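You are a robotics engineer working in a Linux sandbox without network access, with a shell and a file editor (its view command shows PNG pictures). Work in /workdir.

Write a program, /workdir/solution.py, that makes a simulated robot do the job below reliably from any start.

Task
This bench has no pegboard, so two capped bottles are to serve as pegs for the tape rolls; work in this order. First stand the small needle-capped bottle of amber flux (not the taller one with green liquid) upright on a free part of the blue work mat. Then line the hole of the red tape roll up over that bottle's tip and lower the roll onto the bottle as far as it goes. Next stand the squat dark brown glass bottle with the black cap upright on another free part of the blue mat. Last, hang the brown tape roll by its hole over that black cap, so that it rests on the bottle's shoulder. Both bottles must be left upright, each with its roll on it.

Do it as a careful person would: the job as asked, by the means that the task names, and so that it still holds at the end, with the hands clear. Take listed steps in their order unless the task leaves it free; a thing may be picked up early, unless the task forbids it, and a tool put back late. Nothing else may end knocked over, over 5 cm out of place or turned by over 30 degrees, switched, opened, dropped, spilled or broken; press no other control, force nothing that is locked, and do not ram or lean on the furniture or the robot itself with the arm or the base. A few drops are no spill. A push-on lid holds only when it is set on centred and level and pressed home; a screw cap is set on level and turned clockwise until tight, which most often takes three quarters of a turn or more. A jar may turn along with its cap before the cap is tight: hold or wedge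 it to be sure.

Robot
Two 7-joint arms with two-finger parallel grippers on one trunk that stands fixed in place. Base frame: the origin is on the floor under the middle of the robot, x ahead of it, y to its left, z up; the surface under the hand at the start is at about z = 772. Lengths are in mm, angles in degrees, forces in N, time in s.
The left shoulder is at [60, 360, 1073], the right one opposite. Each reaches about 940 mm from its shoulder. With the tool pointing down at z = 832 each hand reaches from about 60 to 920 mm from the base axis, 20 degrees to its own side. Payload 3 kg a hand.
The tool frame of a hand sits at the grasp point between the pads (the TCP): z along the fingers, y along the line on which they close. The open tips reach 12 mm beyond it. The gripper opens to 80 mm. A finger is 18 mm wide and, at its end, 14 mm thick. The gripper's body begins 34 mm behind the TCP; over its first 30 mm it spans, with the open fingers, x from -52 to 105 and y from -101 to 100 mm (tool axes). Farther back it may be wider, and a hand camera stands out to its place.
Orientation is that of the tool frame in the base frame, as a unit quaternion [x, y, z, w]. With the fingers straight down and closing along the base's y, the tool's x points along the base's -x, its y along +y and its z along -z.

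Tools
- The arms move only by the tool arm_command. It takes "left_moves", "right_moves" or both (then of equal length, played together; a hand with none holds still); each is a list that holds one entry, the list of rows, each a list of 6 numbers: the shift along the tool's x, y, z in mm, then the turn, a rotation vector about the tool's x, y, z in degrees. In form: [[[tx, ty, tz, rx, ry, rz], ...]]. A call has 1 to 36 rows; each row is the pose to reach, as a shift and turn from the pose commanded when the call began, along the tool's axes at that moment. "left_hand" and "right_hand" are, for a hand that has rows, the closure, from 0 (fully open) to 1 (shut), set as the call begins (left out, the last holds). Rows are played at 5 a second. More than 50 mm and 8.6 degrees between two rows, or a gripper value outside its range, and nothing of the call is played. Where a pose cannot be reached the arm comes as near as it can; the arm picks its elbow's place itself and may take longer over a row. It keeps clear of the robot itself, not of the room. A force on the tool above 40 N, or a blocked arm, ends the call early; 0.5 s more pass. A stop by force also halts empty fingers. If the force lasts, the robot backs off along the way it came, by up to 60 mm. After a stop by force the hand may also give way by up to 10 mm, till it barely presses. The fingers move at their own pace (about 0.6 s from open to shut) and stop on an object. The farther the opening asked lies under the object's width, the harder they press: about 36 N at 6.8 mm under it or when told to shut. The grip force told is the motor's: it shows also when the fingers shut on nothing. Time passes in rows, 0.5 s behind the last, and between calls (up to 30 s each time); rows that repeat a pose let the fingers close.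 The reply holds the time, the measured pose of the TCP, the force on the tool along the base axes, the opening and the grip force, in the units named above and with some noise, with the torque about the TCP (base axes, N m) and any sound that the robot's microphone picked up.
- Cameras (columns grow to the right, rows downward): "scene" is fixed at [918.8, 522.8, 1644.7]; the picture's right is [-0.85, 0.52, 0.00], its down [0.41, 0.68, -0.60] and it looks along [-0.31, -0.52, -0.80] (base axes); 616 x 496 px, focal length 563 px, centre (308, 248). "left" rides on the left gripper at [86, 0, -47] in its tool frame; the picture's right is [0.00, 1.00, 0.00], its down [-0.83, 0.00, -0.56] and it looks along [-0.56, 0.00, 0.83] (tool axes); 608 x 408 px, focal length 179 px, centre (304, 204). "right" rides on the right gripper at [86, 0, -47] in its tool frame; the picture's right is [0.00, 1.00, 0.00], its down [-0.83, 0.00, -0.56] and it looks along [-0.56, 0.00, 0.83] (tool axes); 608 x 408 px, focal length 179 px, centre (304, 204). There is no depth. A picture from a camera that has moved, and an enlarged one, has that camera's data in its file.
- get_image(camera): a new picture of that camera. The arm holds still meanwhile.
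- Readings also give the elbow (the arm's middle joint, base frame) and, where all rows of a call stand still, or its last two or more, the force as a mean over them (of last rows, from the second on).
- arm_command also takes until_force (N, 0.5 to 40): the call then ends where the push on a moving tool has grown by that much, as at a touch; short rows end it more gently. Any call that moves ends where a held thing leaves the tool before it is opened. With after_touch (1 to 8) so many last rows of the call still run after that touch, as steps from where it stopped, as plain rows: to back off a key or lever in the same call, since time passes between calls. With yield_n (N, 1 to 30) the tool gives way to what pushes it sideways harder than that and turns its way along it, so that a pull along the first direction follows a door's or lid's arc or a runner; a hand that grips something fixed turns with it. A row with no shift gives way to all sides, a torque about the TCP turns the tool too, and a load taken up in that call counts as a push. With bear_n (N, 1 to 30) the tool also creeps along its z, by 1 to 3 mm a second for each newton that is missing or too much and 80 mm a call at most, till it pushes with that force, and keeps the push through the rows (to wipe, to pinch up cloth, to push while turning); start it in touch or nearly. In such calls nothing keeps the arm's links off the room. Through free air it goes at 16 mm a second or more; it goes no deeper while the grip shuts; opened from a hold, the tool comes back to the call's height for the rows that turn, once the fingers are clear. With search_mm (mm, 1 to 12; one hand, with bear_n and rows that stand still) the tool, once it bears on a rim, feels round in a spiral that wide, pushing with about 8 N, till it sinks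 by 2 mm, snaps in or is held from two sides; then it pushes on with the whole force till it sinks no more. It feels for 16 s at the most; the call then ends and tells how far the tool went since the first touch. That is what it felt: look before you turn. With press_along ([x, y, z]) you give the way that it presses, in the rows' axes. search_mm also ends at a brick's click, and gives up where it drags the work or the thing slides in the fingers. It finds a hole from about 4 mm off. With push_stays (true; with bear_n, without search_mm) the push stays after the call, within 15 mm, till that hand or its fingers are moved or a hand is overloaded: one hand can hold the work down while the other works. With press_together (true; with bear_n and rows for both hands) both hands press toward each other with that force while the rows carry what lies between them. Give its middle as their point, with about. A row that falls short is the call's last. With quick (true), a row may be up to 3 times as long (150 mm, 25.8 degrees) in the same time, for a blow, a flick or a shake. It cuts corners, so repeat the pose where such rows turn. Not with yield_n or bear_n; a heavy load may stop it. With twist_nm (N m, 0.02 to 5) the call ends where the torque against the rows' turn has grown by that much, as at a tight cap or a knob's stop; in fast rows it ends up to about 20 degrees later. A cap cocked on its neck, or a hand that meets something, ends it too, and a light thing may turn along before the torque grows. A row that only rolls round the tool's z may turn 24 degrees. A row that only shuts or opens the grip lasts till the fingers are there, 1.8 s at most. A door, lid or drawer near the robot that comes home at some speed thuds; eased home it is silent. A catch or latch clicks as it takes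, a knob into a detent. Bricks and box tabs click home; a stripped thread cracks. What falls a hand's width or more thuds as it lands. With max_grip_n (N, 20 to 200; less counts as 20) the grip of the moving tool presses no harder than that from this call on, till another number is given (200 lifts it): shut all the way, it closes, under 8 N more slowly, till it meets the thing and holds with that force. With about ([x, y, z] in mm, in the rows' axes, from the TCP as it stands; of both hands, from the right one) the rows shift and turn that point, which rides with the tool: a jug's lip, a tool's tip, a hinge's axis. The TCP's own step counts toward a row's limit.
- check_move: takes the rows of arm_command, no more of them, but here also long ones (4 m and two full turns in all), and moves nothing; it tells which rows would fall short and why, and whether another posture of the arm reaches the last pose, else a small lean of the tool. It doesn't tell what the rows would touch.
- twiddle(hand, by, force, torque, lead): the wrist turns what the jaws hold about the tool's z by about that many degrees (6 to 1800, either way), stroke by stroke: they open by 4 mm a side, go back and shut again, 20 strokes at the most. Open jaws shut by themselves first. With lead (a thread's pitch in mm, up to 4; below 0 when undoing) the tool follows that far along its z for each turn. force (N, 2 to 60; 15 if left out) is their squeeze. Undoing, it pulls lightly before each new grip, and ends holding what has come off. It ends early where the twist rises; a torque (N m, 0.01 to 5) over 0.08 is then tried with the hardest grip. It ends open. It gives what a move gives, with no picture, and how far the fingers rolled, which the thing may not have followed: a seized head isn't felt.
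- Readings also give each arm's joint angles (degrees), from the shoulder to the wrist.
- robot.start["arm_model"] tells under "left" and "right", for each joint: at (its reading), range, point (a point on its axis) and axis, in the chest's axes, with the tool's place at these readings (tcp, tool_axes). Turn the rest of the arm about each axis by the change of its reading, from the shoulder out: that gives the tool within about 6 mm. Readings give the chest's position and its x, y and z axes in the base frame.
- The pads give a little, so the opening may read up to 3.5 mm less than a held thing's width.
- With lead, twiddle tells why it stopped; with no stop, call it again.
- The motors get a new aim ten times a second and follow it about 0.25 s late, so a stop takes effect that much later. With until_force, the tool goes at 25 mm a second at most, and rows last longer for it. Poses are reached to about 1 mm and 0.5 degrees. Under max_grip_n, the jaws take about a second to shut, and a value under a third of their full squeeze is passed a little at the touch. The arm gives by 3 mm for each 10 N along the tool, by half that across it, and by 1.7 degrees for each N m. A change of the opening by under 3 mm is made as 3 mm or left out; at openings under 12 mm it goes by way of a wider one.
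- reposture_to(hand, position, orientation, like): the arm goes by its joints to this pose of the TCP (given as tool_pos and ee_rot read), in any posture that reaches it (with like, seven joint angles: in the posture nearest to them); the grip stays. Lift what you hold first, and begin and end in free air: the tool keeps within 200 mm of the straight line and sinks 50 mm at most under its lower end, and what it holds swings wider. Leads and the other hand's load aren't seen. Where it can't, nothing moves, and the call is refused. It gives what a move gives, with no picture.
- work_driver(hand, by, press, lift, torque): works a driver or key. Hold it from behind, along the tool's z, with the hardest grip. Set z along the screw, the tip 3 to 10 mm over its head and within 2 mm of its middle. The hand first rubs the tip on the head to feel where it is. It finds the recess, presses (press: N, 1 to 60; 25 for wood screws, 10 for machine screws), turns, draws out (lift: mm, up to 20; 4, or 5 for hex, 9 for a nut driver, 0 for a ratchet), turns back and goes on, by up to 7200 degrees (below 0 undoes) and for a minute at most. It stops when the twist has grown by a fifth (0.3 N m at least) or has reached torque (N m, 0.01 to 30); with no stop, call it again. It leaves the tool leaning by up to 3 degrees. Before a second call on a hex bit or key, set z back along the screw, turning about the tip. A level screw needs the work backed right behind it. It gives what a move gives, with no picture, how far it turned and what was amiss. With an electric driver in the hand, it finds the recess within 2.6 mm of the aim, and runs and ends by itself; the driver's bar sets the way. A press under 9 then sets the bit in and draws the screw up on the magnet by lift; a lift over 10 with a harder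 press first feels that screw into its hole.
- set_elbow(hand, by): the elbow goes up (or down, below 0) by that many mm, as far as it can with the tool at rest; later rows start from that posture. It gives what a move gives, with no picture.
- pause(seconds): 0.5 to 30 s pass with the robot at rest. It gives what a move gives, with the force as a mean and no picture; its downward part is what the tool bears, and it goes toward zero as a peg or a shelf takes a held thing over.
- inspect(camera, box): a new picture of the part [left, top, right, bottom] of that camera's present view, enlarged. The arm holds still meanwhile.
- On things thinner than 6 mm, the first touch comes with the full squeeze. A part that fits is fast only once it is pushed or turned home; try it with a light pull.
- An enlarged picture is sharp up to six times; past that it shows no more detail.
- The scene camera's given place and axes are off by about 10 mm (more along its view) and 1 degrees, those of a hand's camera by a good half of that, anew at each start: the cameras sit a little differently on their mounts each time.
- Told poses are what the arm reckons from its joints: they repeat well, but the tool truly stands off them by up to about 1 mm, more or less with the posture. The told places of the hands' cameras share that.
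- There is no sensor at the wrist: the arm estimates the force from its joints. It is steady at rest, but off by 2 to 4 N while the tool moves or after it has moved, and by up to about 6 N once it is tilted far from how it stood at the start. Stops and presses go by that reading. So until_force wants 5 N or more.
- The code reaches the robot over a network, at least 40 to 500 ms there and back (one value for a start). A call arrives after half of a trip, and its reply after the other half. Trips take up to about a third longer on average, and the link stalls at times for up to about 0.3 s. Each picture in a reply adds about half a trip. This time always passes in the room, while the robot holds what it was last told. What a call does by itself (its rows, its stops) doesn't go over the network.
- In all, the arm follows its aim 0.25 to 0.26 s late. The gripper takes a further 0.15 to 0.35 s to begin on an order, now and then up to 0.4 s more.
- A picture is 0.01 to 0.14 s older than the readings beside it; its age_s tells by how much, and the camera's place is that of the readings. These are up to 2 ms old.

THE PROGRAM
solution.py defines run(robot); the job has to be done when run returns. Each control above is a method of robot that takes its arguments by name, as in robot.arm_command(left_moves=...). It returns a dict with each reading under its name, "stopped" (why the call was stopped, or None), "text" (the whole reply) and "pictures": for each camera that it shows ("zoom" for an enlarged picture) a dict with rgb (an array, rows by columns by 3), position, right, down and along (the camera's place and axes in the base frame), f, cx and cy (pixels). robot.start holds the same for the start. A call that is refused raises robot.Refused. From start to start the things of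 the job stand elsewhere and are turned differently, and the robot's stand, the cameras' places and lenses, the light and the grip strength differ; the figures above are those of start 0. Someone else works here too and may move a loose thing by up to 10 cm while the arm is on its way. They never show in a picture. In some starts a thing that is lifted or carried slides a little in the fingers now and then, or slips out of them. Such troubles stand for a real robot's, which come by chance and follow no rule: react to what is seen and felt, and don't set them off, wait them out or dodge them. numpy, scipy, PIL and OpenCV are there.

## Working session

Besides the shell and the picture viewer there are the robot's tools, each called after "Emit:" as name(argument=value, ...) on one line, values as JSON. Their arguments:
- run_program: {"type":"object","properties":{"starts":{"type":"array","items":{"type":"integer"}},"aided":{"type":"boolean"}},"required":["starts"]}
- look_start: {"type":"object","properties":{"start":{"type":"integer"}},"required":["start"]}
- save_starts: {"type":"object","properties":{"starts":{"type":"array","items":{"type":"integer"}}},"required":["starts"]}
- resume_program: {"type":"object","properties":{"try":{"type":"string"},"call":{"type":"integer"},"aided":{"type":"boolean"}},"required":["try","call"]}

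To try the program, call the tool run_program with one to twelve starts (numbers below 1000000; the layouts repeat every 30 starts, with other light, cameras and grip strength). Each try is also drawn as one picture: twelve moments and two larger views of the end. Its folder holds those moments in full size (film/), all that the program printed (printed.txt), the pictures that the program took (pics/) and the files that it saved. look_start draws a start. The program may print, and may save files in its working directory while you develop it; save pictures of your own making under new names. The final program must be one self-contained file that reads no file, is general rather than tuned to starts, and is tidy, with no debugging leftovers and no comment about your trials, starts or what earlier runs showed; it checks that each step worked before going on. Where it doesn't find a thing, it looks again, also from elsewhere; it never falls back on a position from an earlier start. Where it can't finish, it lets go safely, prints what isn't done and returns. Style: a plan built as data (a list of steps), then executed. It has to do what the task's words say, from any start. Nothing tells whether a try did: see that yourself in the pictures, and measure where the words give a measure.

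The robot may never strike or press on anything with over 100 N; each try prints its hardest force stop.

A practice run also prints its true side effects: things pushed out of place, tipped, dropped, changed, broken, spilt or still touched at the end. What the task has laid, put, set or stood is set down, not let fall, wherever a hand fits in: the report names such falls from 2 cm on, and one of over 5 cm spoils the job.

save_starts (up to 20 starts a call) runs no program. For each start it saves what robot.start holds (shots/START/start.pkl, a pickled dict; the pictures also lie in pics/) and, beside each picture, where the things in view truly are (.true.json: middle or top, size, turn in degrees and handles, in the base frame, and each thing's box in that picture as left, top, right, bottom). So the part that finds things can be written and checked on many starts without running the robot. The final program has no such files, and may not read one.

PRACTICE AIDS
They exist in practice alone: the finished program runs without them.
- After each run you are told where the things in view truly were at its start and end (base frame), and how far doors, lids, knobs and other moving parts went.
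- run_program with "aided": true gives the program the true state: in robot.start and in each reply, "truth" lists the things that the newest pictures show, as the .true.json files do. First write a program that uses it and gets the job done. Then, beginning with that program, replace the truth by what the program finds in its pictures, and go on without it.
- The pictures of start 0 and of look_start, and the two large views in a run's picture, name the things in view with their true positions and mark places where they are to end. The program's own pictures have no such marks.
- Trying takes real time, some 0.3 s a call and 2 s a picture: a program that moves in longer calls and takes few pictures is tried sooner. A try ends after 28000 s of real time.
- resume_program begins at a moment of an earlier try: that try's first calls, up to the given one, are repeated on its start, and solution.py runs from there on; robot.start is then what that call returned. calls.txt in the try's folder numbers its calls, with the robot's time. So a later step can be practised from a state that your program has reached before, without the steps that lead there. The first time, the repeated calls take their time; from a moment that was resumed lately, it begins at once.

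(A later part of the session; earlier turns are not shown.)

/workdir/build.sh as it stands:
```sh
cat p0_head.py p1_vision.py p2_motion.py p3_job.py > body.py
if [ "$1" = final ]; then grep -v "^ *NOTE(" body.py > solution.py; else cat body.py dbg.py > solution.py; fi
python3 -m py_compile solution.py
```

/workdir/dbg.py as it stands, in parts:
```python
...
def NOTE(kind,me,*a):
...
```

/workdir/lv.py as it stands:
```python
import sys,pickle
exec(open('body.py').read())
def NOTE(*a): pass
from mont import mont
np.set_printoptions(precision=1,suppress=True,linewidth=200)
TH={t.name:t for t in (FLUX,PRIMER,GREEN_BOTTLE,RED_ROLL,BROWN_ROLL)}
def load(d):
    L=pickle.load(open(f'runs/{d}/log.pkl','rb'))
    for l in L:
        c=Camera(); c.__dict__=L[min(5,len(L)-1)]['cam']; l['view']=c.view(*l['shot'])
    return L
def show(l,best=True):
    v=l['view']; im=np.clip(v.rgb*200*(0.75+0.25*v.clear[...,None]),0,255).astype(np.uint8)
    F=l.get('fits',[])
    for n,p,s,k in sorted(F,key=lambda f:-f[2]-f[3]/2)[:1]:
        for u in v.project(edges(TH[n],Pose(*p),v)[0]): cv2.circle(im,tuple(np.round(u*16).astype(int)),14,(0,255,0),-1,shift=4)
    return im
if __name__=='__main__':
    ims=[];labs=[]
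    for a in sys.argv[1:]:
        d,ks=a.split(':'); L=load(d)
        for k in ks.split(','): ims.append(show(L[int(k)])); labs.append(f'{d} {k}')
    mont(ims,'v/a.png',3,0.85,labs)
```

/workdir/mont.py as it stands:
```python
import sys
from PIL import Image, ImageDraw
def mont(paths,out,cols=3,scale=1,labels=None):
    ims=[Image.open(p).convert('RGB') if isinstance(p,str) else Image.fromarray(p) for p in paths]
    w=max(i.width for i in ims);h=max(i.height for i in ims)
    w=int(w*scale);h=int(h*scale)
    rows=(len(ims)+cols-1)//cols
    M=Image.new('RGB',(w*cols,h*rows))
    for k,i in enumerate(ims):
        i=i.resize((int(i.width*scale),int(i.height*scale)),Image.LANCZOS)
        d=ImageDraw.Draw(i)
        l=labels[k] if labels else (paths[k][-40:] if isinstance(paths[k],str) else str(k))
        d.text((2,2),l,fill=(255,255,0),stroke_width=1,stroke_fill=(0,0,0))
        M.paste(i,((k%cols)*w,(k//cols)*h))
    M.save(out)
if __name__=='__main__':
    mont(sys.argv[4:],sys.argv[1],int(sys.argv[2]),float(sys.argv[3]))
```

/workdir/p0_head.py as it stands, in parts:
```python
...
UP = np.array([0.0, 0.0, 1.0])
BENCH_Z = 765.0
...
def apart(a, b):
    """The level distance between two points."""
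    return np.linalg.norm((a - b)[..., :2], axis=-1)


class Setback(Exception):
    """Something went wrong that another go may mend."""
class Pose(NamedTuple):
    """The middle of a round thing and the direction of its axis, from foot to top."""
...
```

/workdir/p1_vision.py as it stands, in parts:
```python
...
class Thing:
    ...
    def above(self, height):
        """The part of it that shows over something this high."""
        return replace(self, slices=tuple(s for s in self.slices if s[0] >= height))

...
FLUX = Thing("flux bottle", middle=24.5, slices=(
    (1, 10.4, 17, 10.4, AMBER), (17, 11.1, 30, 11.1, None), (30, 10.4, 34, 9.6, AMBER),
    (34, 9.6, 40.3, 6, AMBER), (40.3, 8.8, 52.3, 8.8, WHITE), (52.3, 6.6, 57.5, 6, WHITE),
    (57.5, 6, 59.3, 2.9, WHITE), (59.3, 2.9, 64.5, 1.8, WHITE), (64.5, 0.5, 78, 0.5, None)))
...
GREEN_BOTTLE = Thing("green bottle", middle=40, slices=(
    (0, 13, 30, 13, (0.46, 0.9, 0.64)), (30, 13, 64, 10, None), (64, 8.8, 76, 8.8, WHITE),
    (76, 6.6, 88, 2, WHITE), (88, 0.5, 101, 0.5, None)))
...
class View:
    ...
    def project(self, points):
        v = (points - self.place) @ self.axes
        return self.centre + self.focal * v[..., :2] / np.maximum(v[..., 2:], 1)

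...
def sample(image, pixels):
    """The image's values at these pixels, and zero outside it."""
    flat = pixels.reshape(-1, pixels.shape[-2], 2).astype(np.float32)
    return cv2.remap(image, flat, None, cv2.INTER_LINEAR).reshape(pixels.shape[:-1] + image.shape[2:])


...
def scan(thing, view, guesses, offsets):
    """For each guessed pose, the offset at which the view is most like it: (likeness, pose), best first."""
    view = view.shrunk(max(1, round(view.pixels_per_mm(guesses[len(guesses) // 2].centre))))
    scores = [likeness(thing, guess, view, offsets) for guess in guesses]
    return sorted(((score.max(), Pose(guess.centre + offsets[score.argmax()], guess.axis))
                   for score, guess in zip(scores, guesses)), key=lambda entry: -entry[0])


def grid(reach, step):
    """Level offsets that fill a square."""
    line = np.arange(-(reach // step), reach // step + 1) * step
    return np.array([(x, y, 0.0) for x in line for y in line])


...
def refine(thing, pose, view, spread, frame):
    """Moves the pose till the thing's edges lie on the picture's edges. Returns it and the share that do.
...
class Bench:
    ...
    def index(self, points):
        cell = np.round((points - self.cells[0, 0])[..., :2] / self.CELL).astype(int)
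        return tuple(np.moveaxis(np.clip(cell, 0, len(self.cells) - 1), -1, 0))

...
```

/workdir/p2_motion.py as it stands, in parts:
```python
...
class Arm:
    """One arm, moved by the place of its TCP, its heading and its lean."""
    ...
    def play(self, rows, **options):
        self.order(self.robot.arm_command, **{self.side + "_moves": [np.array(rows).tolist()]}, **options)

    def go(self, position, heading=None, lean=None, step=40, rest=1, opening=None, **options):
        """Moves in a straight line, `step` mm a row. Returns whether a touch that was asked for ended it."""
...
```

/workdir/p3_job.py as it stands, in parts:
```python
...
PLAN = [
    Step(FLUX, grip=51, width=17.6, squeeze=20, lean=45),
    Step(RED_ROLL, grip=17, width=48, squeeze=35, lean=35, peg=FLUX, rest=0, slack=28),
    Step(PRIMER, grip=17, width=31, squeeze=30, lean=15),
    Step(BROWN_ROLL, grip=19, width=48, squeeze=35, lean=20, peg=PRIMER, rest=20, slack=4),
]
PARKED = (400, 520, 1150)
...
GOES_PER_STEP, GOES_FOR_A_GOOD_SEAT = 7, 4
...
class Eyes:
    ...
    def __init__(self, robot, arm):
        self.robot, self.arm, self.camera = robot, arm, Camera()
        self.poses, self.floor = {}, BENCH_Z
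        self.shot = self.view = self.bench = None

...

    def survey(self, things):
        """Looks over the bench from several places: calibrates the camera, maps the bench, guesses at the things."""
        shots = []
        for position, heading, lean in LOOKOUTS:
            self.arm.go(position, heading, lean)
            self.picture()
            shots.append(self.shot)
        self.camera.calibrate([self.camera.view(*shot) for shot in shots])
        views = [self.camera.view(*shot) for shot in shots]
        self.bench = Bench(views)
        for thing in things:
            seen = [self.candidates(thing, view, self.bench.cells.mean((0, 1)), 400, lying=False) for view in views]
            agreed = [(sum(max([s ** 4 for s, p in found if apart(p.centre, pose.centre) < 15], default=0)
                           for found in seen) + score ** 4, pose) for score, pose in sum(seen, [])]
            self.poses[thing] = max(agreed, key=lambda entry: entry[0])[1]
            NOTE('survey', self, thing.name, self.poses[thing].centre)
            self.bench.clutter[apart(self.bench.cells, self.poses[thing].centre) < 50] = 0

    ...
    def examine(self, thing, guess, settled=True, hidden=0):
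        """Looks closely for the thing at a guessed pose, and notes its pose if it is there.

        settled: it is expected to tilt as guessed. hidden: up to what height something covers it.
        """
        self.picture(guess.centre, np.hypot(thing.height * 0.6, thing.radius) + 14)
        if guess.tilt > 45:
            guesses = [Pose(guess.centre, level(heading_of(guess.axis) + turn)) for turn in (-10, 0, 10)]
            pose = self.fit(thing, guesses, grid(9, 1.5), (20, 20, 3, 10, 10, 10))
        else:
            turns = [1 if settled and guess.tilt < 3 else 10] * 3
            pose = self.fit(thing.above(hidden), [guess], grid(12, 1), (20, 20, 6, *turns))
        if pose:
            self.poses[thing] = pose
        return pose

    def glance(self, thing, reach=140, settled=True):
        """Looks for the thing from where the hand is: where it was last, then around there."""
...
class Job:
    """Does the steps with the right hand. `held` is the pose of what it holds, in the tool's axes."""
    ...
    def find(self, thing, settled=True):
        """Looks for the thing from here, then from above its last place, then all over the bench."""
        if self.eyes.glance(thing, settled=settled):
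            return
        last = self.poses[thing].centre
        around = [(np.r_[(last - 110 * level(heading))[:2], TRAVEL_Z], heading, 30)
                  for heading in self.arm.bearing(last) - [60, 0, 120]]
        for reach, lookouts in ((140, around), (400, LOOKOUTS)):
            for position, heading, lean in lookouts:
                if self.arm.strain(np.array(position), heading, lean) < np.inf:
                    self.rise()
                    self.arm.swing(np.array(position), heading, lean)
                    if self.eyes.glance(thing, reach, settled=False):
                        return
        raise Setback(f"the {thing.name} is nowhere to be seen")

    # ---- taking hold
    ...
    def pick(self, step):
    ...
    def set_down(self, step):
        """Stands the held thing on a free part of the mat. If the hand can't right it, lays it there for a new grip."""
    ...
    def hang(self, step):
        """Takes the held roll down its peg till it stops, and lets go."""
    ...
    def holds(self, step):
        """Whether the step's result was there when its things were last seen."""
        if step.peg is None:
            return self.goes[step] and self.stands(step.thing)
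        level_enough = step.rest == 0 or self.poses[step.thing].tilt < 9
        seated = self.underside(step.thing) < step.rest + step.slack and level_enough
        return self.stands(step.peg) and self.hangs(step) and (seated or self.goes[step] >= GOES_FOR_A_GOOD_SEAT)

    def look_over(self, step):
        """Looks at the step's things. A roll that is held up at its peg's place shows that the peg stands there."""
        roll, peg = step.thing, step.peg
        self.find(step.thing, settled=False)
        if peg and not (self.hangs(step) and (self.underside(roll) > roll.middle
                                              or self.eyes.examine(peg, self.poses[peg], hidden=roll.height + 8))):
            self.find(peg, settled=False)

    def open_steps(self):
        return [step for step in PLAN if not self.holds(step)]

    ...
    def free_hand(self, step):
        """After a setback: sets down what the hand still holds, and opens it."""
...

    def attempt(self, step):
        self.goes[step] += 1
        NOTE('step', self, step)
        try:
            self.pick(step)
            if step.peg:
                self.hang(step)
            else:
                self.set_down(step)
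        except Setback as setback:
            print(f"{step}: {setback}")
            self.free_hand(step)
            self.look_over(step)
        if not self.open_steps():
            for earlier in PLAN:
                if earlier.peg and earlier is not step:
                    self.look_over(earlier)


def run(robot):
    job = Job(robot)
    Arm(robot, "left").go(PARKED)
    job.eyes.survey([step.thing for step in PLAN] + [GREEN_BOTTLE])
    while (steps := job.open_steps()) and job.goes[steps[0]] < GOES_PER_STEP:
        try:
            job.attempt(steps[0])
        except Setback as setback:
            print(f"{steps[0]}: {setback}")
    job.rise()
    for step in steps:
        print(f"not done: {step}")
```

View /workdir/v/a.png

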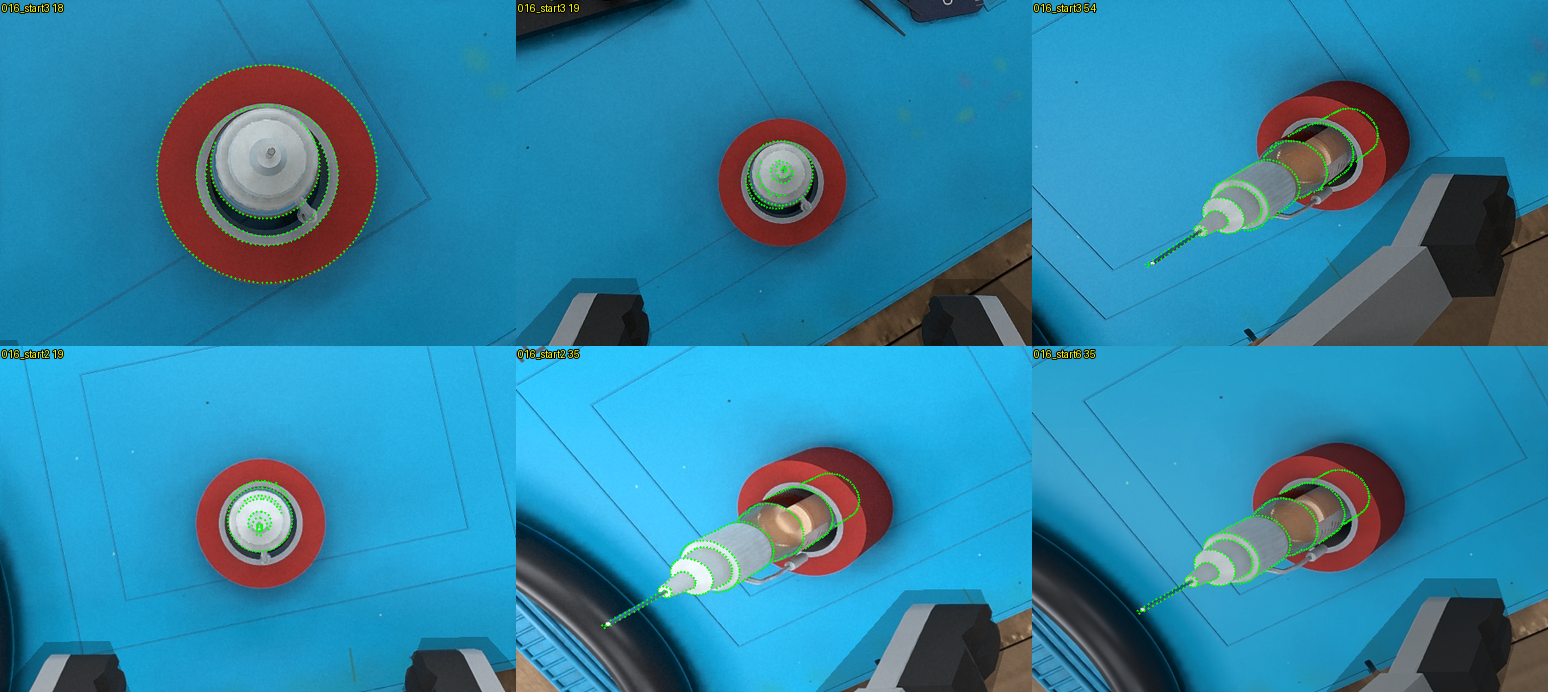

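```bash
cd /workdir && cat > tv6.py <<'E'
exec(open('lv.py').read().split("if __name__")[0])
for d in ('016_start2','016_start3','016_start6'):
    L=load(d); out=[]
    for k,l in enumerate(L):
        T=l['truth']; F=l.get('fits',[])
        if not F or 'red roll' not in T or F[0][0] not in('red roll','flux bottle') or T['red roll']['centre'][2]>780: continue
        r=np.array(T['red roll']['centre']); v=l['view']
        if sample(v.clear,v.project(r)[None])[0]<1: continue
        inside=apart(r,np.array(T['flux bottle']['centre']))<6
        c=r+15.5*UP
        th=FLUX.above(26); p=scan(th,v,[Pose(c,UP)],grid(6,1))[0][1]
        p,s=refine(th,p,v,(5,5,2,1,1,1),np.eye(3)); sc=scan(th,v,[p],np.zeros((1,3)))[0][0]
        out.append((k,int(inside),round(float(s),2),round(float(sc),2)))
    print(d,out)
E
python3 tv6.py
```

```text
016_start2 [(12, 0, 0.17, 0.34), (13, 0, 0.17, 0.07), (14, 0, 0.13, 0.0), (18, 1, 0.3, 0.42), (19, 1, 0.81, 0.52), (34, 1, 0.67, 0.35), (35, 1, 0.67, 0.37)]
016_start3 [(12, 0, 0.14, 0.0), (13, 0, 0.21, 0.0), (14, 0, 0.13, 0.0), (18, 1, 0.74, 0.52), (19, 1, 0.62, 0.54), (20, 1, 0.8, 0.3), (21, 1, 0.31, 0.45), (22, 1, 0.68, 0.55), (29, 0, 0.14, 0.08), (31, 0, 0.2, 0.17), (32, 0, 0.2, 0.07), (33, 0, 0.22, 0.0), (37, 1, 0.77, 0.45), (38, 1, 0.77, 0.47), (53, 1, 0.7, 0.42), (54, 1, 0.75, 0.47), (56, 1, 0.7, 0.46)]
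016_start6 [(12, 0, 0.09, 0.0), (13, 0, 0.13, 0.0), (14, 0, 0.05, 0.0), (18, 1, 0.82, 0.52), (19, 1, 0.77, 0.59), (34, 1, 0.72, 0.39), (35, 1, 0.74, 0.43)]
```

```bash
cd /workdir && cat > ed.py <<'E'
class F:
    def __init__(s,p): s.p=p; s.s=open(p).read()
    def sub(s,a,b):
        assert s.s.count(a)==1,(a,s.s.count(a)); s.s=s.s.replace(a,b); return s
    def between(s,a,b,new):
        i=s.s.index(a); j=s.s.index(b,i) if b else len(s.s); s.s=s.s[:i]+new+s.s[j:]; return s
    def save(s): open(s.p,'w').write(s.s)
E
python3 - <<'E'
from ed import F
f=F('p3_job.py')
f.sub('(20, 20, 6, *turns))','(20, 20, 2 if hidden else 6, *turns))')
f.sub('''        self.poses, self.floor = {}, BENCH_Z
''','''        self.poses, self.lost, self.floor = {}, set(), BENCH_Z
''')
f.sub('''            self.poses[thing] = pose
        return pose
''','''            self.poses[thing] = pose
            self.lost.discard(thing)
        return pose
''')
f.sub('''        raise Setback(f"the {thing.name} is nowhere to be seen")
''','''        raise Setback(f"the {thing.name} is nowhere to be seen")
''')
f.sub('''        last = self.poses[thing].centre
        around =''','''        self.eyes.lost.add(thing)
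        last = self.poses[thing].centre
        around =''')
f.sub('''        if step.peg is None:
            return self.goes[step] and''','''        if self.eyes.lost & {step.thing, step.peg}:
            return False
        if step.peg is None:
            return self.goes[step] and''')
f.between('    def attempt(self, step):',None,'''    def attempt(self, step):
        """One go at a step. If its thing is lost, the go is spent on looking for it."""
        self.goes[step] += 1
        NOTE('step', self, step)
        if step.thing in self.eyes.lost:
            return self.find(step.thing, settled=False)
        try:
            self.pick(step)
            if step.peg:
                self.hang(step)
            else:
                self.set_down(step)
        except Setback as setback:
            print(f"{step}: {setback}")
            self.free_hand(step)
            self.look_over(step)
        if not self.open_steps():
            for earlier in PLAN:
                if earlier.peg and earlier is not step:
                    self.look_over(earlier)


def succeeds(name, action):
    try:
        action()
    except Setback as setback:
        print(f"{name}: {setback}")
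        return False
    return True


def run(robot):
    job, steps = Job(robot), PLAN
    succeeds("park the left arm", lambda: Arm(robot, "left").go(PARKED))
    if any(succeeds("look over the bench", job.eyes.survey) for _ in range(3)):
        while (steps := job.open_steps()) and job.goes[steps[0]] < GOES_PER_STEP:
            succeeds(steps[0], lambda: job.attempt(steps[0]))
    succeeds("clear the hand", job.rise)
    for step in steps:
        print(f"not done: {step}")
''')
f.sub('def survey(self, things):','def survey(self):')
f.sub('        for thing in things:\n','        for thing in [step.thing for step in PLAN] + [GREEN_BOTTLE]:\n')
f.save()
E
sh build.sh
```

```text
(no output)
```

Emit:
run_program(starts=[3,4,5,7,8,9], aided=true)

```text
start 3: the program ran to its end; ended at 195 s after 118 calls; force stops 0; side effects: none; picture: runs/020_start3/film.png
truly, at the start (base frame, mm): flux bottle middle [882.0, -40.0, 786.0], turned -115.0 degrees; silicone work mat middle [700.0, 150.0, 763.0], turned -90.0 degrees; double sided tape roll middle [456.0, 74.0, 769.0], turned 98.0 degrees; primer bottle middle [410.0, -150.0, 775.0], turned -90.0 degrees; heat tape roll middle [458.0, -51.0, 772.0], turned 45.0 degrees; left mouse button middle [682.0, -239.0, 797.0], slid to -0.0 (shut 0.0, open 1.0); computer mouse middle [655.0, -227.0, 792.0], turned 4.0 degrees; right mouse button middle [680.0, -213.0, 797.0], slid to -0.0 (shut 0.0, open 1.0); bottle cap middle [410.0, -150.0, 790.0], turned -90.0 degrees; mouse pad middle [748.0, -254.0, 774.0], turned -89.0 degrees; magnet pin middle [722.0, 147.0, 776.0], turned -86.0 degrees; hot air hose middle [652.0, 410.0, 787.0]; magnet pin middle [761.0, 175.0, 776.0], turned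 -86.0 degrees; tweezer leg middle [713.0, 74.0, 767.0], turned to -0.0 degrees (shut 0.0, open 5.0); phone mainboard middle [761.0, 148.0, 776.0], turned -86.0 degrees; magnet pin middle [759.0, 121.0, 776.0], turned -86.0 degrees
truly, at the end (base frame, mm): flux bottle middle [618.0, 129.0, 787.0], turned -167.0 degrees; silicone work mat middle [700.0, 150.0, 763.0], turned -90.0 degrees; double sided tape roll middle [619.0, 130.0, 772.0], turned 103.0 degrees; primer bottle middle [600.0, -12.0, 778.0], turned -42.0 degrees; heat tape roll middle [600.0, -12.0, 794.0], turned 71.0 degrees; bottle cap middle [600.0, -12.0, 793.0], turned -42.0 degrees; needle cap middle [615.0, 128.0, 814.0], turned -167.0 degrees; opening card middle [680.0, 16.0, 764.0], turned -20.0 degrees; tweezer leg middle [713.0, 74.0, 767.0], turned to -0.0 degrees (shut 0.0, open 5.0); tweezers middle [709.0, 67.0, 767.0], turned -159.0 degrees; toothbrush middle [745.0, -41.0, 772.0], turned -4.0 degrees; precision screwdriver middle [740.0, -58.0, 772.0], turned -3.0 degrees; magnet pin middle [722.0, 147.0, 776.0], turned -85.0 degrees; opened phone middle [785.0, 11.0, 771.0], turned -89.0 degrees; glue remover middle [754.0, -124.0, 788.0], turned 9.0 degrees; magnet pin middle [759.0, 121.0, 776.0], turned -85.0 degrees
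truly, parts that move: left mouse button slides from 0 (shut) to 1 (open) mm: -0 at the start, -0 to -0 on the way, -0 at the end; right mouse button slides from 0 (shut) to 1 (open) mm: -0 at the start, -0 to -0 on the way, -0 at the end; tweezer leg turns from 0 (shut) to 5 (open) degrees: -0 at the start, -0 to -0 on the way, -0 at the end; remover rod turns from 0 (shut) to 360 (open) degrees: 0 at the start, 0 to 0 on the way, 0 at the end; pgdn key slides from 0 (shut) to 2 (open) mm: -0 at the start, -0 to -0 on the way, -0 at the end; pgup key slides from 0 (shut) to 2 (open) mm: -0 at the start, -0 to -0 on the way, -0 at the end; right key slides from 0 (shut) to 2 (open) mm: -0 at the start, -0 to -0 on the way, -0 at the end; rshift key slides from 0 (shut) to 2 (open) mm: -0 at the start, -0 to -0 on the way, -0 at the end
3 32, 3 32, 4 32, 4 32, 5 32, 6 32, 123 down [ 0.1  1.3 31.6]
188 down [-0.2  0.  -1.2]
pics 43 real 640 [('flux bo', [618.0, 129.0, 787.0], 0), ('red rol', [619.0, 130.0, 772.0], 0), ('brown b', [600.0, -12.0, 778.0], 0), ('brown r', [600.0, -12.0, 794.0], 0)]

start 4: the program ran to its end; ended at 233 s after 138 calls; force stops 0; side effects: none; picture: runs/020_start4/film.png
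truly, at the start (base frame, mm): flux bottle middle [882.0, -40.0, 786.0], turned -115.0 degrees; silicone work mat middle [700.0, 150.0, 763.0], turned -90.0 degrees; double sided tape roll middle [411.0, 201.0, 769.0], turned 132.0 degrees; primer bottle middle [410.0, -150.0, 775.0], turned -90.0 degrees; heat tape roll middle [446.0, 47.0, 772.0], turned 17.0 degrees; left mouse button middle [682.0, -239.0, 797.0], slid to -0.0 (shut 0.0, open 1.0); right mouse button middle [680.0, -213.0, 797.0], slid to -0.0 (shut 0.0, open 1.0); computer mouse middle [655.0, -227.0, 792.0], turned 4.0 degrees; mouse pad middle [748.0, -254.0, 774.0], turned -89.0 degrees; hot air hose middle [653.0, 409.0, 787.0]; glue remover middle [754.0, -124.0, 788.0], turned 9.0 degrees; phone back cover middle [803.0, -227.0, 781.0], turned -94.0 degrees; magnet pin middle [722.0, 147.0, 776.0], turned -86.0 degrees; precision screwdriver middle [740.0, -59.0, 772.0], turned -4.0 degrees; bottle cap middle [410.0, -150.0, 790.0], turned -90.0 degrees; remover rod middle [842.0, -110.0, 789.0], turned to 0.0 degrees (shut 0.0, open 360.0)
truly, at the end (base frame, mm): flux bottle middle [612.0, 127.0, 787.0], turned -173.0 degrees; silicone work mat middle [700.0, 150.0, 763.0], turned -90.0 degrees; double sided tape roll middle [612.0, 128.0, 772.0], turned 98.0 degrees; primer bottle middle [602.0, -13.0, 778.0], turned -59.0 degrees; heat tape roll middle [602.0, -13.0, 794.0], turned 2.0 degrees; bottle cap middle [602.0, -13.0, 793.0], turned -59.0 degrees; needle cap middle [608.0, 127.0, 814.0], turned -173.0 degrees; opening card middle [680.0, 16.0, 764.0], turned -20.0 degrees; tweezer leg middle [713.0, 74.0, 767.0], turned to -0.0 degrees (shut 0.0, open 5.0); tweezers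 middle [709.0, 67.0, 767.0], turned -159.0 degrees; toothbrush middle [746.0, -41.0, 772.0], turned -4.0 degrees; precision screwdriver middle [740.0, -59.0, 772.0], turned -4.0 degrees; magnet pin middle [722.0, 147.0, 776.0], turned -86.0 degrees; glue remover middle [754.0, -124.0, 788.0], turned 9.0 degrees; opened phone middle [785.0, 11.0, 771.0], turned -89.0 degrees; magnet pin middle [759.0, 121.0, 776.0], turned -86.0 degrees
truly, parts that move: left mouse button slides from 0 (shut) to 1 (open) mm: -0 at the start, -0 to -0 on the way, -0 at the end; right mouse button slides from 0 (shut) to 1 (open) mm: -0 at the start, -0 to -0 on the way, -0 at the end; remover rod turns from 0 (shut) to 360 (open) degrees: 0 at the start, 0 to 0 on the way, 0 at the end; tweezer leg turns from 0 (shut) to 5 (open) degrees: -0 at the start, -0 to -0 on the way, -0 at the end; pgdn key slides from 0 (shut) to 2 (open) mm: -0 at the start, -0 to -0 on the way, -0 at the end; pgup key slides from 0 (shut) to 2 (open) mm: -0 at the start, -0 to -0 on the way, -0 at the end; right key slides from 0 (shut) to 2 (open) mm: -0 at the start, -0 to -0 on the way, -0 at the end; rshift key slides from 0 (shut) to 2 (open) mm: -0 at the start, -0 to -0 on the way, -0 at the end
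3 34, 3 16, 4 16, 4 14, 5 14, 6 13, 134 down [-0.6  1.6 13.5]
hang the brown roll on the brown bottle: stopped in row 5 (right hand): the held thing left the tool; the commanded pose is now the measured one
225 down [-0.1 -0.2 -1.9]
pics 48 real 774 [('flux bo', [612.0, 127.0, 787.0], 0), ('red rol', [612.0, 128.0, 772.0], 0), ('brown b', [602.0, -13.0, 778.0], 0), ('brown r', [602.0, -13.0, 794.0], 0)]

start 5: the program ran to its end; ended at 187 s after 106 calls; force stops 0; side effects: none; picture: runs/020_start5/film.png
truly, at the start (base frame, mm): flux bottle middle [882.0, -40.0, 786.0], turned -115.0 degrees; silicone work mat middle [700.0, 150.0, 763.0], turned -90.0 degrees; double sided tape roll middle [427.0, 202.0, 769.0], turned 80.0 degrees; primer bottle middle [410.0, -150.0, 775.0], turned -90.0 degrees; heat tape roll middle [376.0, 2.0, 772.0], turned 80.0 degrees; bottle cap middle [410.0, -150.0, 790.0], turned -90.0 degrees; computer mouse middle [655.0, -227.0, 792.0], turned 4.0 degrees; right mouse button middle [680.0, -213.0, 797.0], slid to -0.0 (shut 0.0, open 1.0); left mouse button middle [682.0, -239.0, 797.0], slid to -0.0 (shut 0.0, open 1.0); glue remover middle [754.0, -124.0, 788.0], turned 9.0 degrees; mouse pad middle [748.0, -254.0, 774.0], turned -89.0 degrees; precision screwdriver middle [740.0, -59.0, 772.0], turned -4.0 degrees; toothbrush middle [746.0, -41.0, 772.0], turned -4.0 degrees; opening card middle [680.0, 16.0, 764.0], turned -20.0 degrees; phone back cover middle [803.0, -227.0, 781.0], turned -94.0 degrees; slim screwdriver middle [785.0, -79.0, 764.0], turned 0.0 degrees
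truly, at the end (base frame, mm): flux bottle middle [623.0, 128.0, 787.0], turned -172.0 degrees; silicone work mat middle [700.0, 150.0, 763.0], turned -90.0 degrees; double sided tape roll middle [622.0, 128.0, 772.0], turned 49.0 degrees; primer bottle middle [599.0, -14.0, 778.0], turned -59.0 degrees; heat tape roll middle [599.0, -14.0, 794.0], turned 79.0 degrees; bottle cap middle [599.0, -14.0, 793.0], turned -59.0 degrees; needle cap middle [619.0, 127.0, 814.0], turned -172.0 degrees; opening card middle [680.0, 16.0, 764.0], turned -20.0 degrees; tweezer leg middle [713.0, 74.0, 767.0], turned to -0.0 degrees (shut 0.0, open 5.0); tweezers middle [709.0, 67.0, 767.0], turned -159.0 degrees; toothbrush middle [746.0, -41.0, 772.0], turned -4.0 degrees; precision screwdriver middle [740.0, -59.0, 772.0], turned -4.0 degrees; magnet pin middle [722.0, 147.0, 776.0], turned -86.0 degrees; opened phone middle [785.0, 11.0, 771.0], turned -89.0 degrees; glue remover middle [754.0, -124.0, 788.0], turned 9.0 degrees; magnet pin middle [759.0, 121.0, 776.0], turned -86.0 degrees
truly, parts that move: right mouse button slides from 0 (shut) to 1 (open) mm: -0 at the start, -0 to -0 on the way, -0 at the end; left mouse button slides from 0 (shut) to 1 (open) mm: -0 at the start, -0 to -0 on the way, -0 at the end; tweezer leg turns from 0 (shut) to 5 (open) degrees: -0 at the start, -0 to -0 on the way, -0 at the end; remover rod turns from 0 (shut) to 360 (open) degrees: 0 at the start, 0 to 0 on the way, 0 at the end; pgdn key slides from 0 (shut) to 2 (open) mm: -0 at the start, -0 to -0 on the way, -0 at the end; pgup key slides from 0 (shut) to 2 (open) mm: -0 at the start, -0 to -0 on the way, -0 at the end; right key slides from 0 (shut) to 2 (open) mm: -0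 at the start, -0 to -0 on the way, -0 at the end; rshift key slides from 0 (shut) to 2 (open) mm: -0 at the start, -0 to -0 on the way, -0 at the end
3 33, 3 33, 4 32, 4 32, 5 32, 6 32, 123 down [ 1.7  0.6 24.9]
180 down [ 0.3  0.2 -1.2]
pics 36 real 666 [('flux bo', [623.0, 128.0, 787.0], 0), ('red rol', [622.0, 128.0, 772.0], 0), ('brown b', [599.0, -14.0, 778.0], 0), ('brown r', [599.0, -14.0, 794.0], 0)]

start 7: the program ran to its end; ended at 204 s after 101 calls; force stops 0; side effects: none; picture: runs/020_start7/film.png
truly, at the start (base frame, mm): flux bottle middle [882.0, -40.0, 786.0], turned -115.0 degrees; silicone work mat middle [700.0, 150.0, 763.0], turned -90.0 degrees; double sided tape roll middle [500.0, 34.0, 769.0], turned 91.0 degrees; primer bottle middle [410.0, -150.0, 775.0], turned -90.0 degrees; heat tape roll middle [341.0, 10.0, 772.0], turned -100.0 degrees; computer mouse middle [655.0, -227.0, 792.0], turned 4.0 degrees; left mouse button middle [682.0, -239.0, 797.0], slid to -0.0 (shut 0.0, open 1.0); right mouse button middle [680.0, -213.0, 797.0], slid to -0.0 (shut 0.0, open 1.0); bottle cap middle [410.0, -150.0, 790.0], turned -90.0 degrees; mouse pad middle [748.0, -254.0, 774.0], turned -89.0 degrees; glue remover middle [754.0, -124.0, 788.0], turned 9.0 degrees; phone back cover middle [803.0, -227.0, 781.0], turned -94.0 degrees; precision screwdriver middle [740.0, -59.0, 772.0], turned -4.0 degrees; iron cord middle [821.0, -397.0, 785.0]; toothbrush middle [746.0, -41.0, 772.0], turned -4.0 degrees; slim screwdriver middle [785.0, -79.0, 764.0], turned 0.0 degrees
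truly, at the end (base frame, mm): flux bottle middle [608.0, 228.0, 787.0], turned -138.0 degrees; silicone work mat middle [700.0, 150.0, 763.0], turned -90.0 degrees; double sided tape roll middle [606.0, 227.0, 772.0], turned 157.0 degrees; primer bottle middle [621.0, 83.0, 778.0], turned -37.0 degrees; heat tape roll middle [621.0, 83.0, 794.0], turned -84.0 degrees; bottle cap middle [621.0, 83.0, 793.0], turned -37.0 degrees; needle cap middle [605.0, 226.0, 814.0], turned -138.0 degrees; opening card middle [680.0, 16.0, 764.0], turned -20.0 degrees; tweezer leg middle [713.0, 74.0, 767.0], turned to -0.0 degrees (shut 0.0, open 5.0); magnet pin middle [722.0, 147.0, 776.0], turned -86.0 degrees; tweezers middle [709.0, 67.0, 767.0], turned -159.0 degrees; magnet pin middle [759.0, 121.0, 776.0], turned -86.0 degrees; phone mainboard middle [761.0, 148.0, 776.0], turned -86.0 degrees; magnet pin middle [761.0, 175.0, 776.0], turned -86.0 degrees; magnet pin middle [788.0, 123.0, 776.0], turned -86.0 degrees; wiping tissue middle [788.0, 43.0, 775.0], its own corners [[762.0, 86.0, 776.0], [748.0, 22.0, 772.0], [810.0, -3.0, 772.0], [832.0, 62.0, 769.0]], 86% lying open
truly, parts that move: left mouse button slides from 0 (shut) to 1 (open) mm: -0 at the start, -0 to -0 on the way, -0 at the end; right mouse button slides from 0 (shut) to 1 (open) mm: -0 at the start, -0 to -0 on the way, -0 at the end; tweezer leg turns from 0 (shut) to 5 (open) degrees: -0 at the start, -0 to -0 on the way, -0 at the end; remover rod turns from 0 (shut) to 360 (open) degrees: 0 at the start, 0 to 0 on the way, 0 at the end; pgdn key slides from 0 (shut) to 2 (open) mm: -0 at the start, -0 to -0 on the way, -0 at the end; pgup key slides from 0 (shut) to 2 (open) mm: -0 at the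 start, -0 to -0 on the way, -0 at the end; right key slides from 0 (shut) to 2 (open) mm: -0 at the start, -0 to -0 on the way, -0 at the end; rshift key slides from 0 (shut) to 2 (open) mm: -0 at the start, -0 to -0 on the way, -0 at the end
3 18, 122 down [ 0.3 -1.   1.7]
194 down [-0.3  0.4 -0.8]
pics 36 real 560 [('flux bo', [608.0, 228.0, 787.0], 0), ('red rol', [606.0, 227.0, 772.0], 0), ('brown b', [621.0, 83.0, 778.0], 0), ('brown r', [621.0, 83.0, 794.0], 0)]

start 8: the program ran to its end; ended at 351 s after 167 calls; force stops 0; side effects: none; picture: runs/020_start8/film.png
truly, at the start (base frame, mm): flux bottle middle [882.0, 10.0, 786.0], turned -115.0 degrees; silicone work mat middle [700.0, 200.0, 763.0], turned -90.0 degrees; double sided tape roll middle [346.0, 121.0, 769.0], turned -89.0 degrees; primer bottle middle [410.0, -100.0, 775.0], turned -90.0 degrees; heat tape roll middle [432.0, 71.0, 772.0], turned 136.0 degrees; left mouse button middle [682.0, -189.0, 797.0], slid to -0.0 (shut 0.0, open 1.0); computer mouse middle [655.0, -177.0, 792.0], turned 4.0 degrees; right mouse button middle [680.0, -163.0, 797.0], slid to -0.0 (shut 0.0, open 1.0); mouse pad middle [748.0, -204.0, 774.0], turned -89.0 degrees; iron cord middle [821.0, -347.0, 785.0]; phone back cover middle [803.0, -177.0, 781.0], turned -94.0 degrees; solder mask syringe middle [860.0, -268.0, 784.0], turned 28.0 degrees; bottle cap middle [912.0, -337.0, 832.0], turned -130.0 degrees; glue remover middle [754.0, -74.0, 788.0], turned 9.0 degrees; iron temperature knob middle [926.0, -258.0, 817.0], turned to 135.0 degrees (shut 0.0, open 270.0); cleaner bottle middle [912.0, -337.0, 800.0], turned -130.0 degrees
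truly, at the end (base frame, mm): flux bottle middle [611.0, 166.0, 787.0], turned -176.0 degrees; silicone work mat middle [700.0, 200.0, 763.0], turned -90.0 degrees; double sided tape roll middle [609.0, 165.0, 772.0], turned -12.0 degrees; primer bottle middle [597.0, 285.0, 778.0], turned 33.0 degrees; heat tape roll middle [597.0, 285.0, 794.0], turned -147.0 degrees; needle cap middle [608.0, 166.0, 814.0], turned -176.0 degrees; bottle cap middle [597.0, 285.0, 793.0], turned 33.0 degrees; magnet pin middle [722.0, 197.0, 776.0], turned -86.0 degrees; opening card middle [680.0, 66.0, 764.0], turned -20.0 degrees; tweezer leg middle [713.0, 124.0, 767.0], turned to -0.0 degrees (shut 0.0, open 5.0); tweezers middle [709.0, 117.0, 767.0], turned -159.0 degrees; magnet pin middle [759.0, 171.0, 776.0], turned -86.0 degrees; magnet pin middle [761.0, 225.0, 776.0], turned -86.0 degrees; phone mainboard middle [761.0, 198.0, 776.0], turned -86.0 degrees; magnet pin middle [788.0, 173.0, 776.0], turned -86.0 degrees; board holder plate middle [787.0, 193.0, 769.0], turned -105.0 degrees
truly, parts that move: left mouse button slides from 0 (shut) to 1 (open) mm: -0 at the start, -0 to -0 on the way, -0 at the end; right mouse button slides from 0 (shut) to 1 (open) mm: -0 at the start, -0 to -0 on the way, -0 at the end; iron temperature knob turns from 0 (shut) to 270 (open) degrees: 135 at the start, 135 to 135 on the way, 135 at the end; tweezer leg turns from 0 (shut) to 5 (open) degrees: -0 at the start, -0 to -0 on the way, -0 at the end; scroll wheel turns from 0 (shut) to 360 (open) degrees: 0 at the start, 0 to 0 on the way, 0 at the end; remover rod turns from 0 (shut) to 360 (open) degrees: 0 at the start, 0 to 0 on the way, 0 at the end; pgdn key slides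 from 0 (shut) to 2 (open) mm: -0 at the start, -0 to -0 on the way, -0 at the end; pgup key slides from 0 (shut) to 2 (open) mm: -0 at the start, -0 to -0 on the way, -0 at the end
3 32, 3 27, 4 20, 132 down [-0.1  0.2  1.7]
hang the brown roll on the brown bottle: the brown roll did not come to rest on the brown bottle
330 down [-0.  -0.1 -1.6]
pics 59 real 1016 [('flux bo', [611.0, 166.0, 787.0], 0), ('red rol', [609.0, 165.0, 772.0], 0), ('brown b', [597.0, 285.0, 778.0], 0), ('brown r', [597.0, 285.0, 794.0], 0)]

start 9: the program ran to its end; ended at 201 s after 116 calls; force stops 0; side effects: none; picture: runs/020_start9/film.png
truly, at the start (base frame, mm): flux bottle middle [882.0, -90.0, 786.0], turned -115.0 degrees; silicone work mat middle [700.0, 100.0, 763.0], turned -90.0 degrees; double sided tape roll middle [470.0, 103.0, 769.0], turned -139.0 degrees; primer bottle middle [410.0, -200.0, 775.0], turned -90.0 degrees; heat tape roll middle [345.0, -52.0, 772.0], turned -71.0 degrees; left mouse button middle [682.0, -289.0, 797.0], slid to -0.0 (shut 0.0, open 1.0); computer mouse middle [655.0, -277.0, 792.0], turned 4.0 degrees; right mouse button middle [680.0, -263.0, 797.0], slid to -0.0 (shut 0.0, open 1.0); hot air hose middle [653.0, 359.0, 787.0]; mouse pad middle [748.0, -304.0, 774.0], turned -89.0 degrees; air knob middle [850.0, 363.0, 844.0], turned to 135.0 degrees (shut 0.0, open 270.0); bottle cap middle [410.0, -200.0, 790.0], turned -90.0 degrees; case lid middle [903.0, 413.0, 917.0], turned to -0.0 degrees (shut 0.0, open 150.0); heat knob middle [848.0, 412.0, 848.0], turned to 85.0 degrees (shut 0.0, open 270.0); plastic case middle [903.0, 413.0, 909.0], turned -81.0 degrees; magnet pin middle [722.0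, 97.0, 776.0], turned -86.0 degrees
truly, at the end (base frame, mm): flux bottle middle [623.0, 93.0, 787.0], turned -167.0 degrees; silicone work mat middle [700.0, 100.0, 763.0], turned -90.0 degrees; double sided tape roll middle [621.0, 93.0, 772.0], turned -102.0 degrees; primer bottle middle [599.0, -60.0, 778.0], turned -28.0 degrees; heat tape roll middle [600.0, -59.0, 794.0], turned -59.0 degrees; bottle cap middle [599.0, -60.0, 793.0], turned -28.0 degrees; needle cap middle [620.0, 93.0, 814.0], turned -167.0 degrees; opening card middle [680.0, -34.0, 764.0], turned -20.0 degrees; tweezer leg middle [714.0, 24.0, 767.0], turned to -0.0 degrees (shut 0.0, open 5.0); tweezers middle [709.0, 17.0, 767.0], turned -159.0 degrees; toothbrush middle [746.0, -91.0, 772.0], turned -4.0 degrees; precision screwdriver middle [740.0, -108.0, 772.0], turned -4.0 degrees; magnet pin middle [722.0, 97.0, 776.0], turned -86.0 degrees; opened phone middle [786.0, -39.0, 771.0], turned -89.0 degrees; magnet pin middle [759.0, 71.0, 776.0], turned -86.0 degrees; glue remover middle [754.0, -174.0, 788.0], turned 9.0 degrees
truly, parts that move: left mouse button slides from 0 (shut) to 1 (open) mm: -0 at the start, -0 to -0 on the way, -0 at the end; right mouse button slides from 0 (shut) to 1 (open) mm: -0 at the start, -0 to -0 on the way, -0 at the end; air knob turns from 0 (shut) to 270 (open) degrees: 135 at the start, 135 to 135 on the way, 135 at the end; case lid turns from 0 (shut) to 150 (open) degrees: -0 at the start, -0 to -0 on the way, -0 at the end; heat knob turns from 0 (shut) to 270 (open) degrees: 85 at the start, 85 to 85 on the way, 85 at the end; tweezer leg turns from 0 (shut) to 5 (open) degrees: -0 at the start, -0 to -0 on the way, -0 at the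 end; remover rod turns from 0 (shut) to 360 (open) degrees: 0 at the start, 0 to 0 on the way, 0 at the end; pgdn key slides from 0 (shut) to 2 (open) mm: -0 at the start, -0 to -0 on the way, -0 at the end
3 34, 3 34, 4 34, 4 34, 5 33, 6 33, 136 down [-0.5  1.2  3.9]
194 down [-0.2  0.3  0.2]
pics 41 real 672 [('flux bo', [623.0, 93.0, 787.0], 0), ('red rol', [621.0, 93.0, 772.0], 0), ('brown b', [599.0, -60.0, 778.0], 0), ('brown r', [600.0, -59.0, 794.0], 4)]
```

```bash
cd /workdir
c() { sed -E 's/ q \[[^]]*\]//; s/arm_command //; s/\(right hand\): the force.*/TOUCH/' | cut -c1-130; }
for s in 3 4; do echo == $s; grep -n -m1 -B5 -A16 "thread" runs/020_start$s/dbg.txt | cut -d- -f2- | c; done
```

```text
== 3
93 [17] h-19 l35 fit red roll [616.9 126.2 860.3] tilt 0.3 sup 0.89 like 0.68 err [-0.1  0.2  0.3] ttilt 0
   t94.5 [616.0, 126.6, 868.2] gap 47.2 F [-4.3, 0.1, -0.6]  
   t97.1 [615.4, 127.6, 817.7] gap 47.2 F [-2.7, -1.3, 2.2]  
   t98.2 [615.3, 127.7, 813.9] gap 47.2 F [-1.5, -0.5, 2.2]  
   t100.7 [615.6, 127.8, 810.4] gap 47.2 F [-0.1, 2.0, 0.0] stopped in row 9 TOUCH
19 l35 thread 3 [-0.   0.3 31.8]
   t104.4 [615.6, 127.3, 810.3] gap 47.2 F [-0.5, 0.7, 3.1]  
104 [17] h-19 l35 thread 3 [-0.1 -0.2 31.7]
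   t108.2 [615.2, 127.2, 810.3] gap 47.2 F [-1.3, -0.5, 2.5]  
108 [17] h-19 l35 thread 4 [-0.5 -0.3 31.7]
   t111.9 [616.0, 128.1, 810.3] gap 47.2 F [-0.4, 2.0, 4.9]  
112 [17] h-19 l35 thread 4 [ 0.3  0.6 31.7]
   t115.7 [615.8, 128.1, 810.2] gap 47.2 F [-0.6, 0.5, 5.3]  
116 [17] h-19 l35 thread 5 [ 0.2  0.6 31.6]
   t119.5 [616.0, 128.4, 810.2] gap 47.2 F [-1.4, 0.0, 4.4]  
120 [17] h-19 l35 thread 6 [ 0.3  0.9 31.6]
   t123.2 [615.8, 128.8, 810.2] gap 47.2 F [-1.9, 2.4, 5.8]  
123 [17] h-19 l35 down [ 0.1  1.3 31.6]
   t125.2 [615.2, 127.1, 808.4] gap 72.0 F [-2.2, -0.2, 0.1]  
   t127.2 [577.3, 141.0, 865.0] gap 72.0 F [-1.0, -0.3, -0.8]  
127 [18] h-19 l35 fit red roll [617.4 129.9 781.5] tilt 3.6 sup 0.35 like 0.62 err [-1.6 -0.1  9.5] ttilt 0
127 [20] h-19 l35 fit red roll [618.9 129.9 772.5] tilt 6.7 sup 0.93 like 0.96 err [-0.1 -0.1  0.5] ttilt 0
== 4
97 [17] h-19 l36 fit red roll [618.1 128.9 858.6] tilt 0.3 sup 0.89 like 0.65 err [2.1 1.9 0.6] ttilt 1
   t98.0 [617.6, 127.1, 866.3] gap 47.3 F [1.2, -1.3, -1.8]  
   t100.7 [616.9, 126.9, 817.2] gap 47.2 F [0.3, -0.9, -1.0]  
   t101.9 [616.9, 126.7, 812.4] gap 47.2 F [1.8, -1.1, -0.3]  
   t103.5 [616.8, 127.0, 812.0] gap 47.2 F [0.2, -1.2, 0.2] stopped in row 5 TOUCH
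19 l36 thread 3 [-0.3  0.5 34.4]
   t107.3 [617.3, 126.7, 793.9] gap 47.2 F [2.6, -1.2, 1.8]  
107 [17] h-19 l36 thread 3 [ 0.2  0.2 16.3]
   t109.0 [617.5, 126.8, 793.4] gap 47.2 F [2.5, -1.4, 1.5] stopped in row 5 TOUCH
   t112.8 [616.6, 126.6, 793.3] gap 47.2 F [2.1, -2.0, 0.4]  
113 [17] h-19 l36 thread 4 [-0.5  0.1 15.7]
   t114.4 [617.2, 126.6, 792.5] gap 47.2 F [1.9, -1.7, 0.6] stopped in row 5 TOUCH
   t118.2 [617.1, 126.3, 792.1] gap 47.2 F [0.3, -1.0, 1.5]  
118 [17] h-19 l36 thread 4 [-0.  -0.2 14.5]
   t119.7 [617.3, 126.6, 791.8] gap 47.2 F [2.6, -1.6, 1.8] stopped in row 4 TOUCH
   t123.5 [616.8, 127.0, 791.4] gap 47.2 F [0.7, -0.6, 3.6]  
124 [17] h-19 l36 thread 5 [-0.3  0.5 13.8]
   t125.2 [616.6, 127.0, 791.3] gap 47.2 F [2.8, 0.8, -0.3] stopped in row 5 TOUCH
   t129.0 [616.5, 127.5, 791.1] gap 47.2 F [2.7, -1.9, 4.3]  
129 [17] h-19 l36 thread 6 [-0.6  1.  13.5]
   t130.4 [616.1, 128.4, 791.2] gap 47.2 F [2.3, -4.2, 2.1] stopped in row 4 TOUCH
   t134.3 [616.6, 128.1, 791.1] gap 47.2 F [1.1, -0.9, 5.6]  
```

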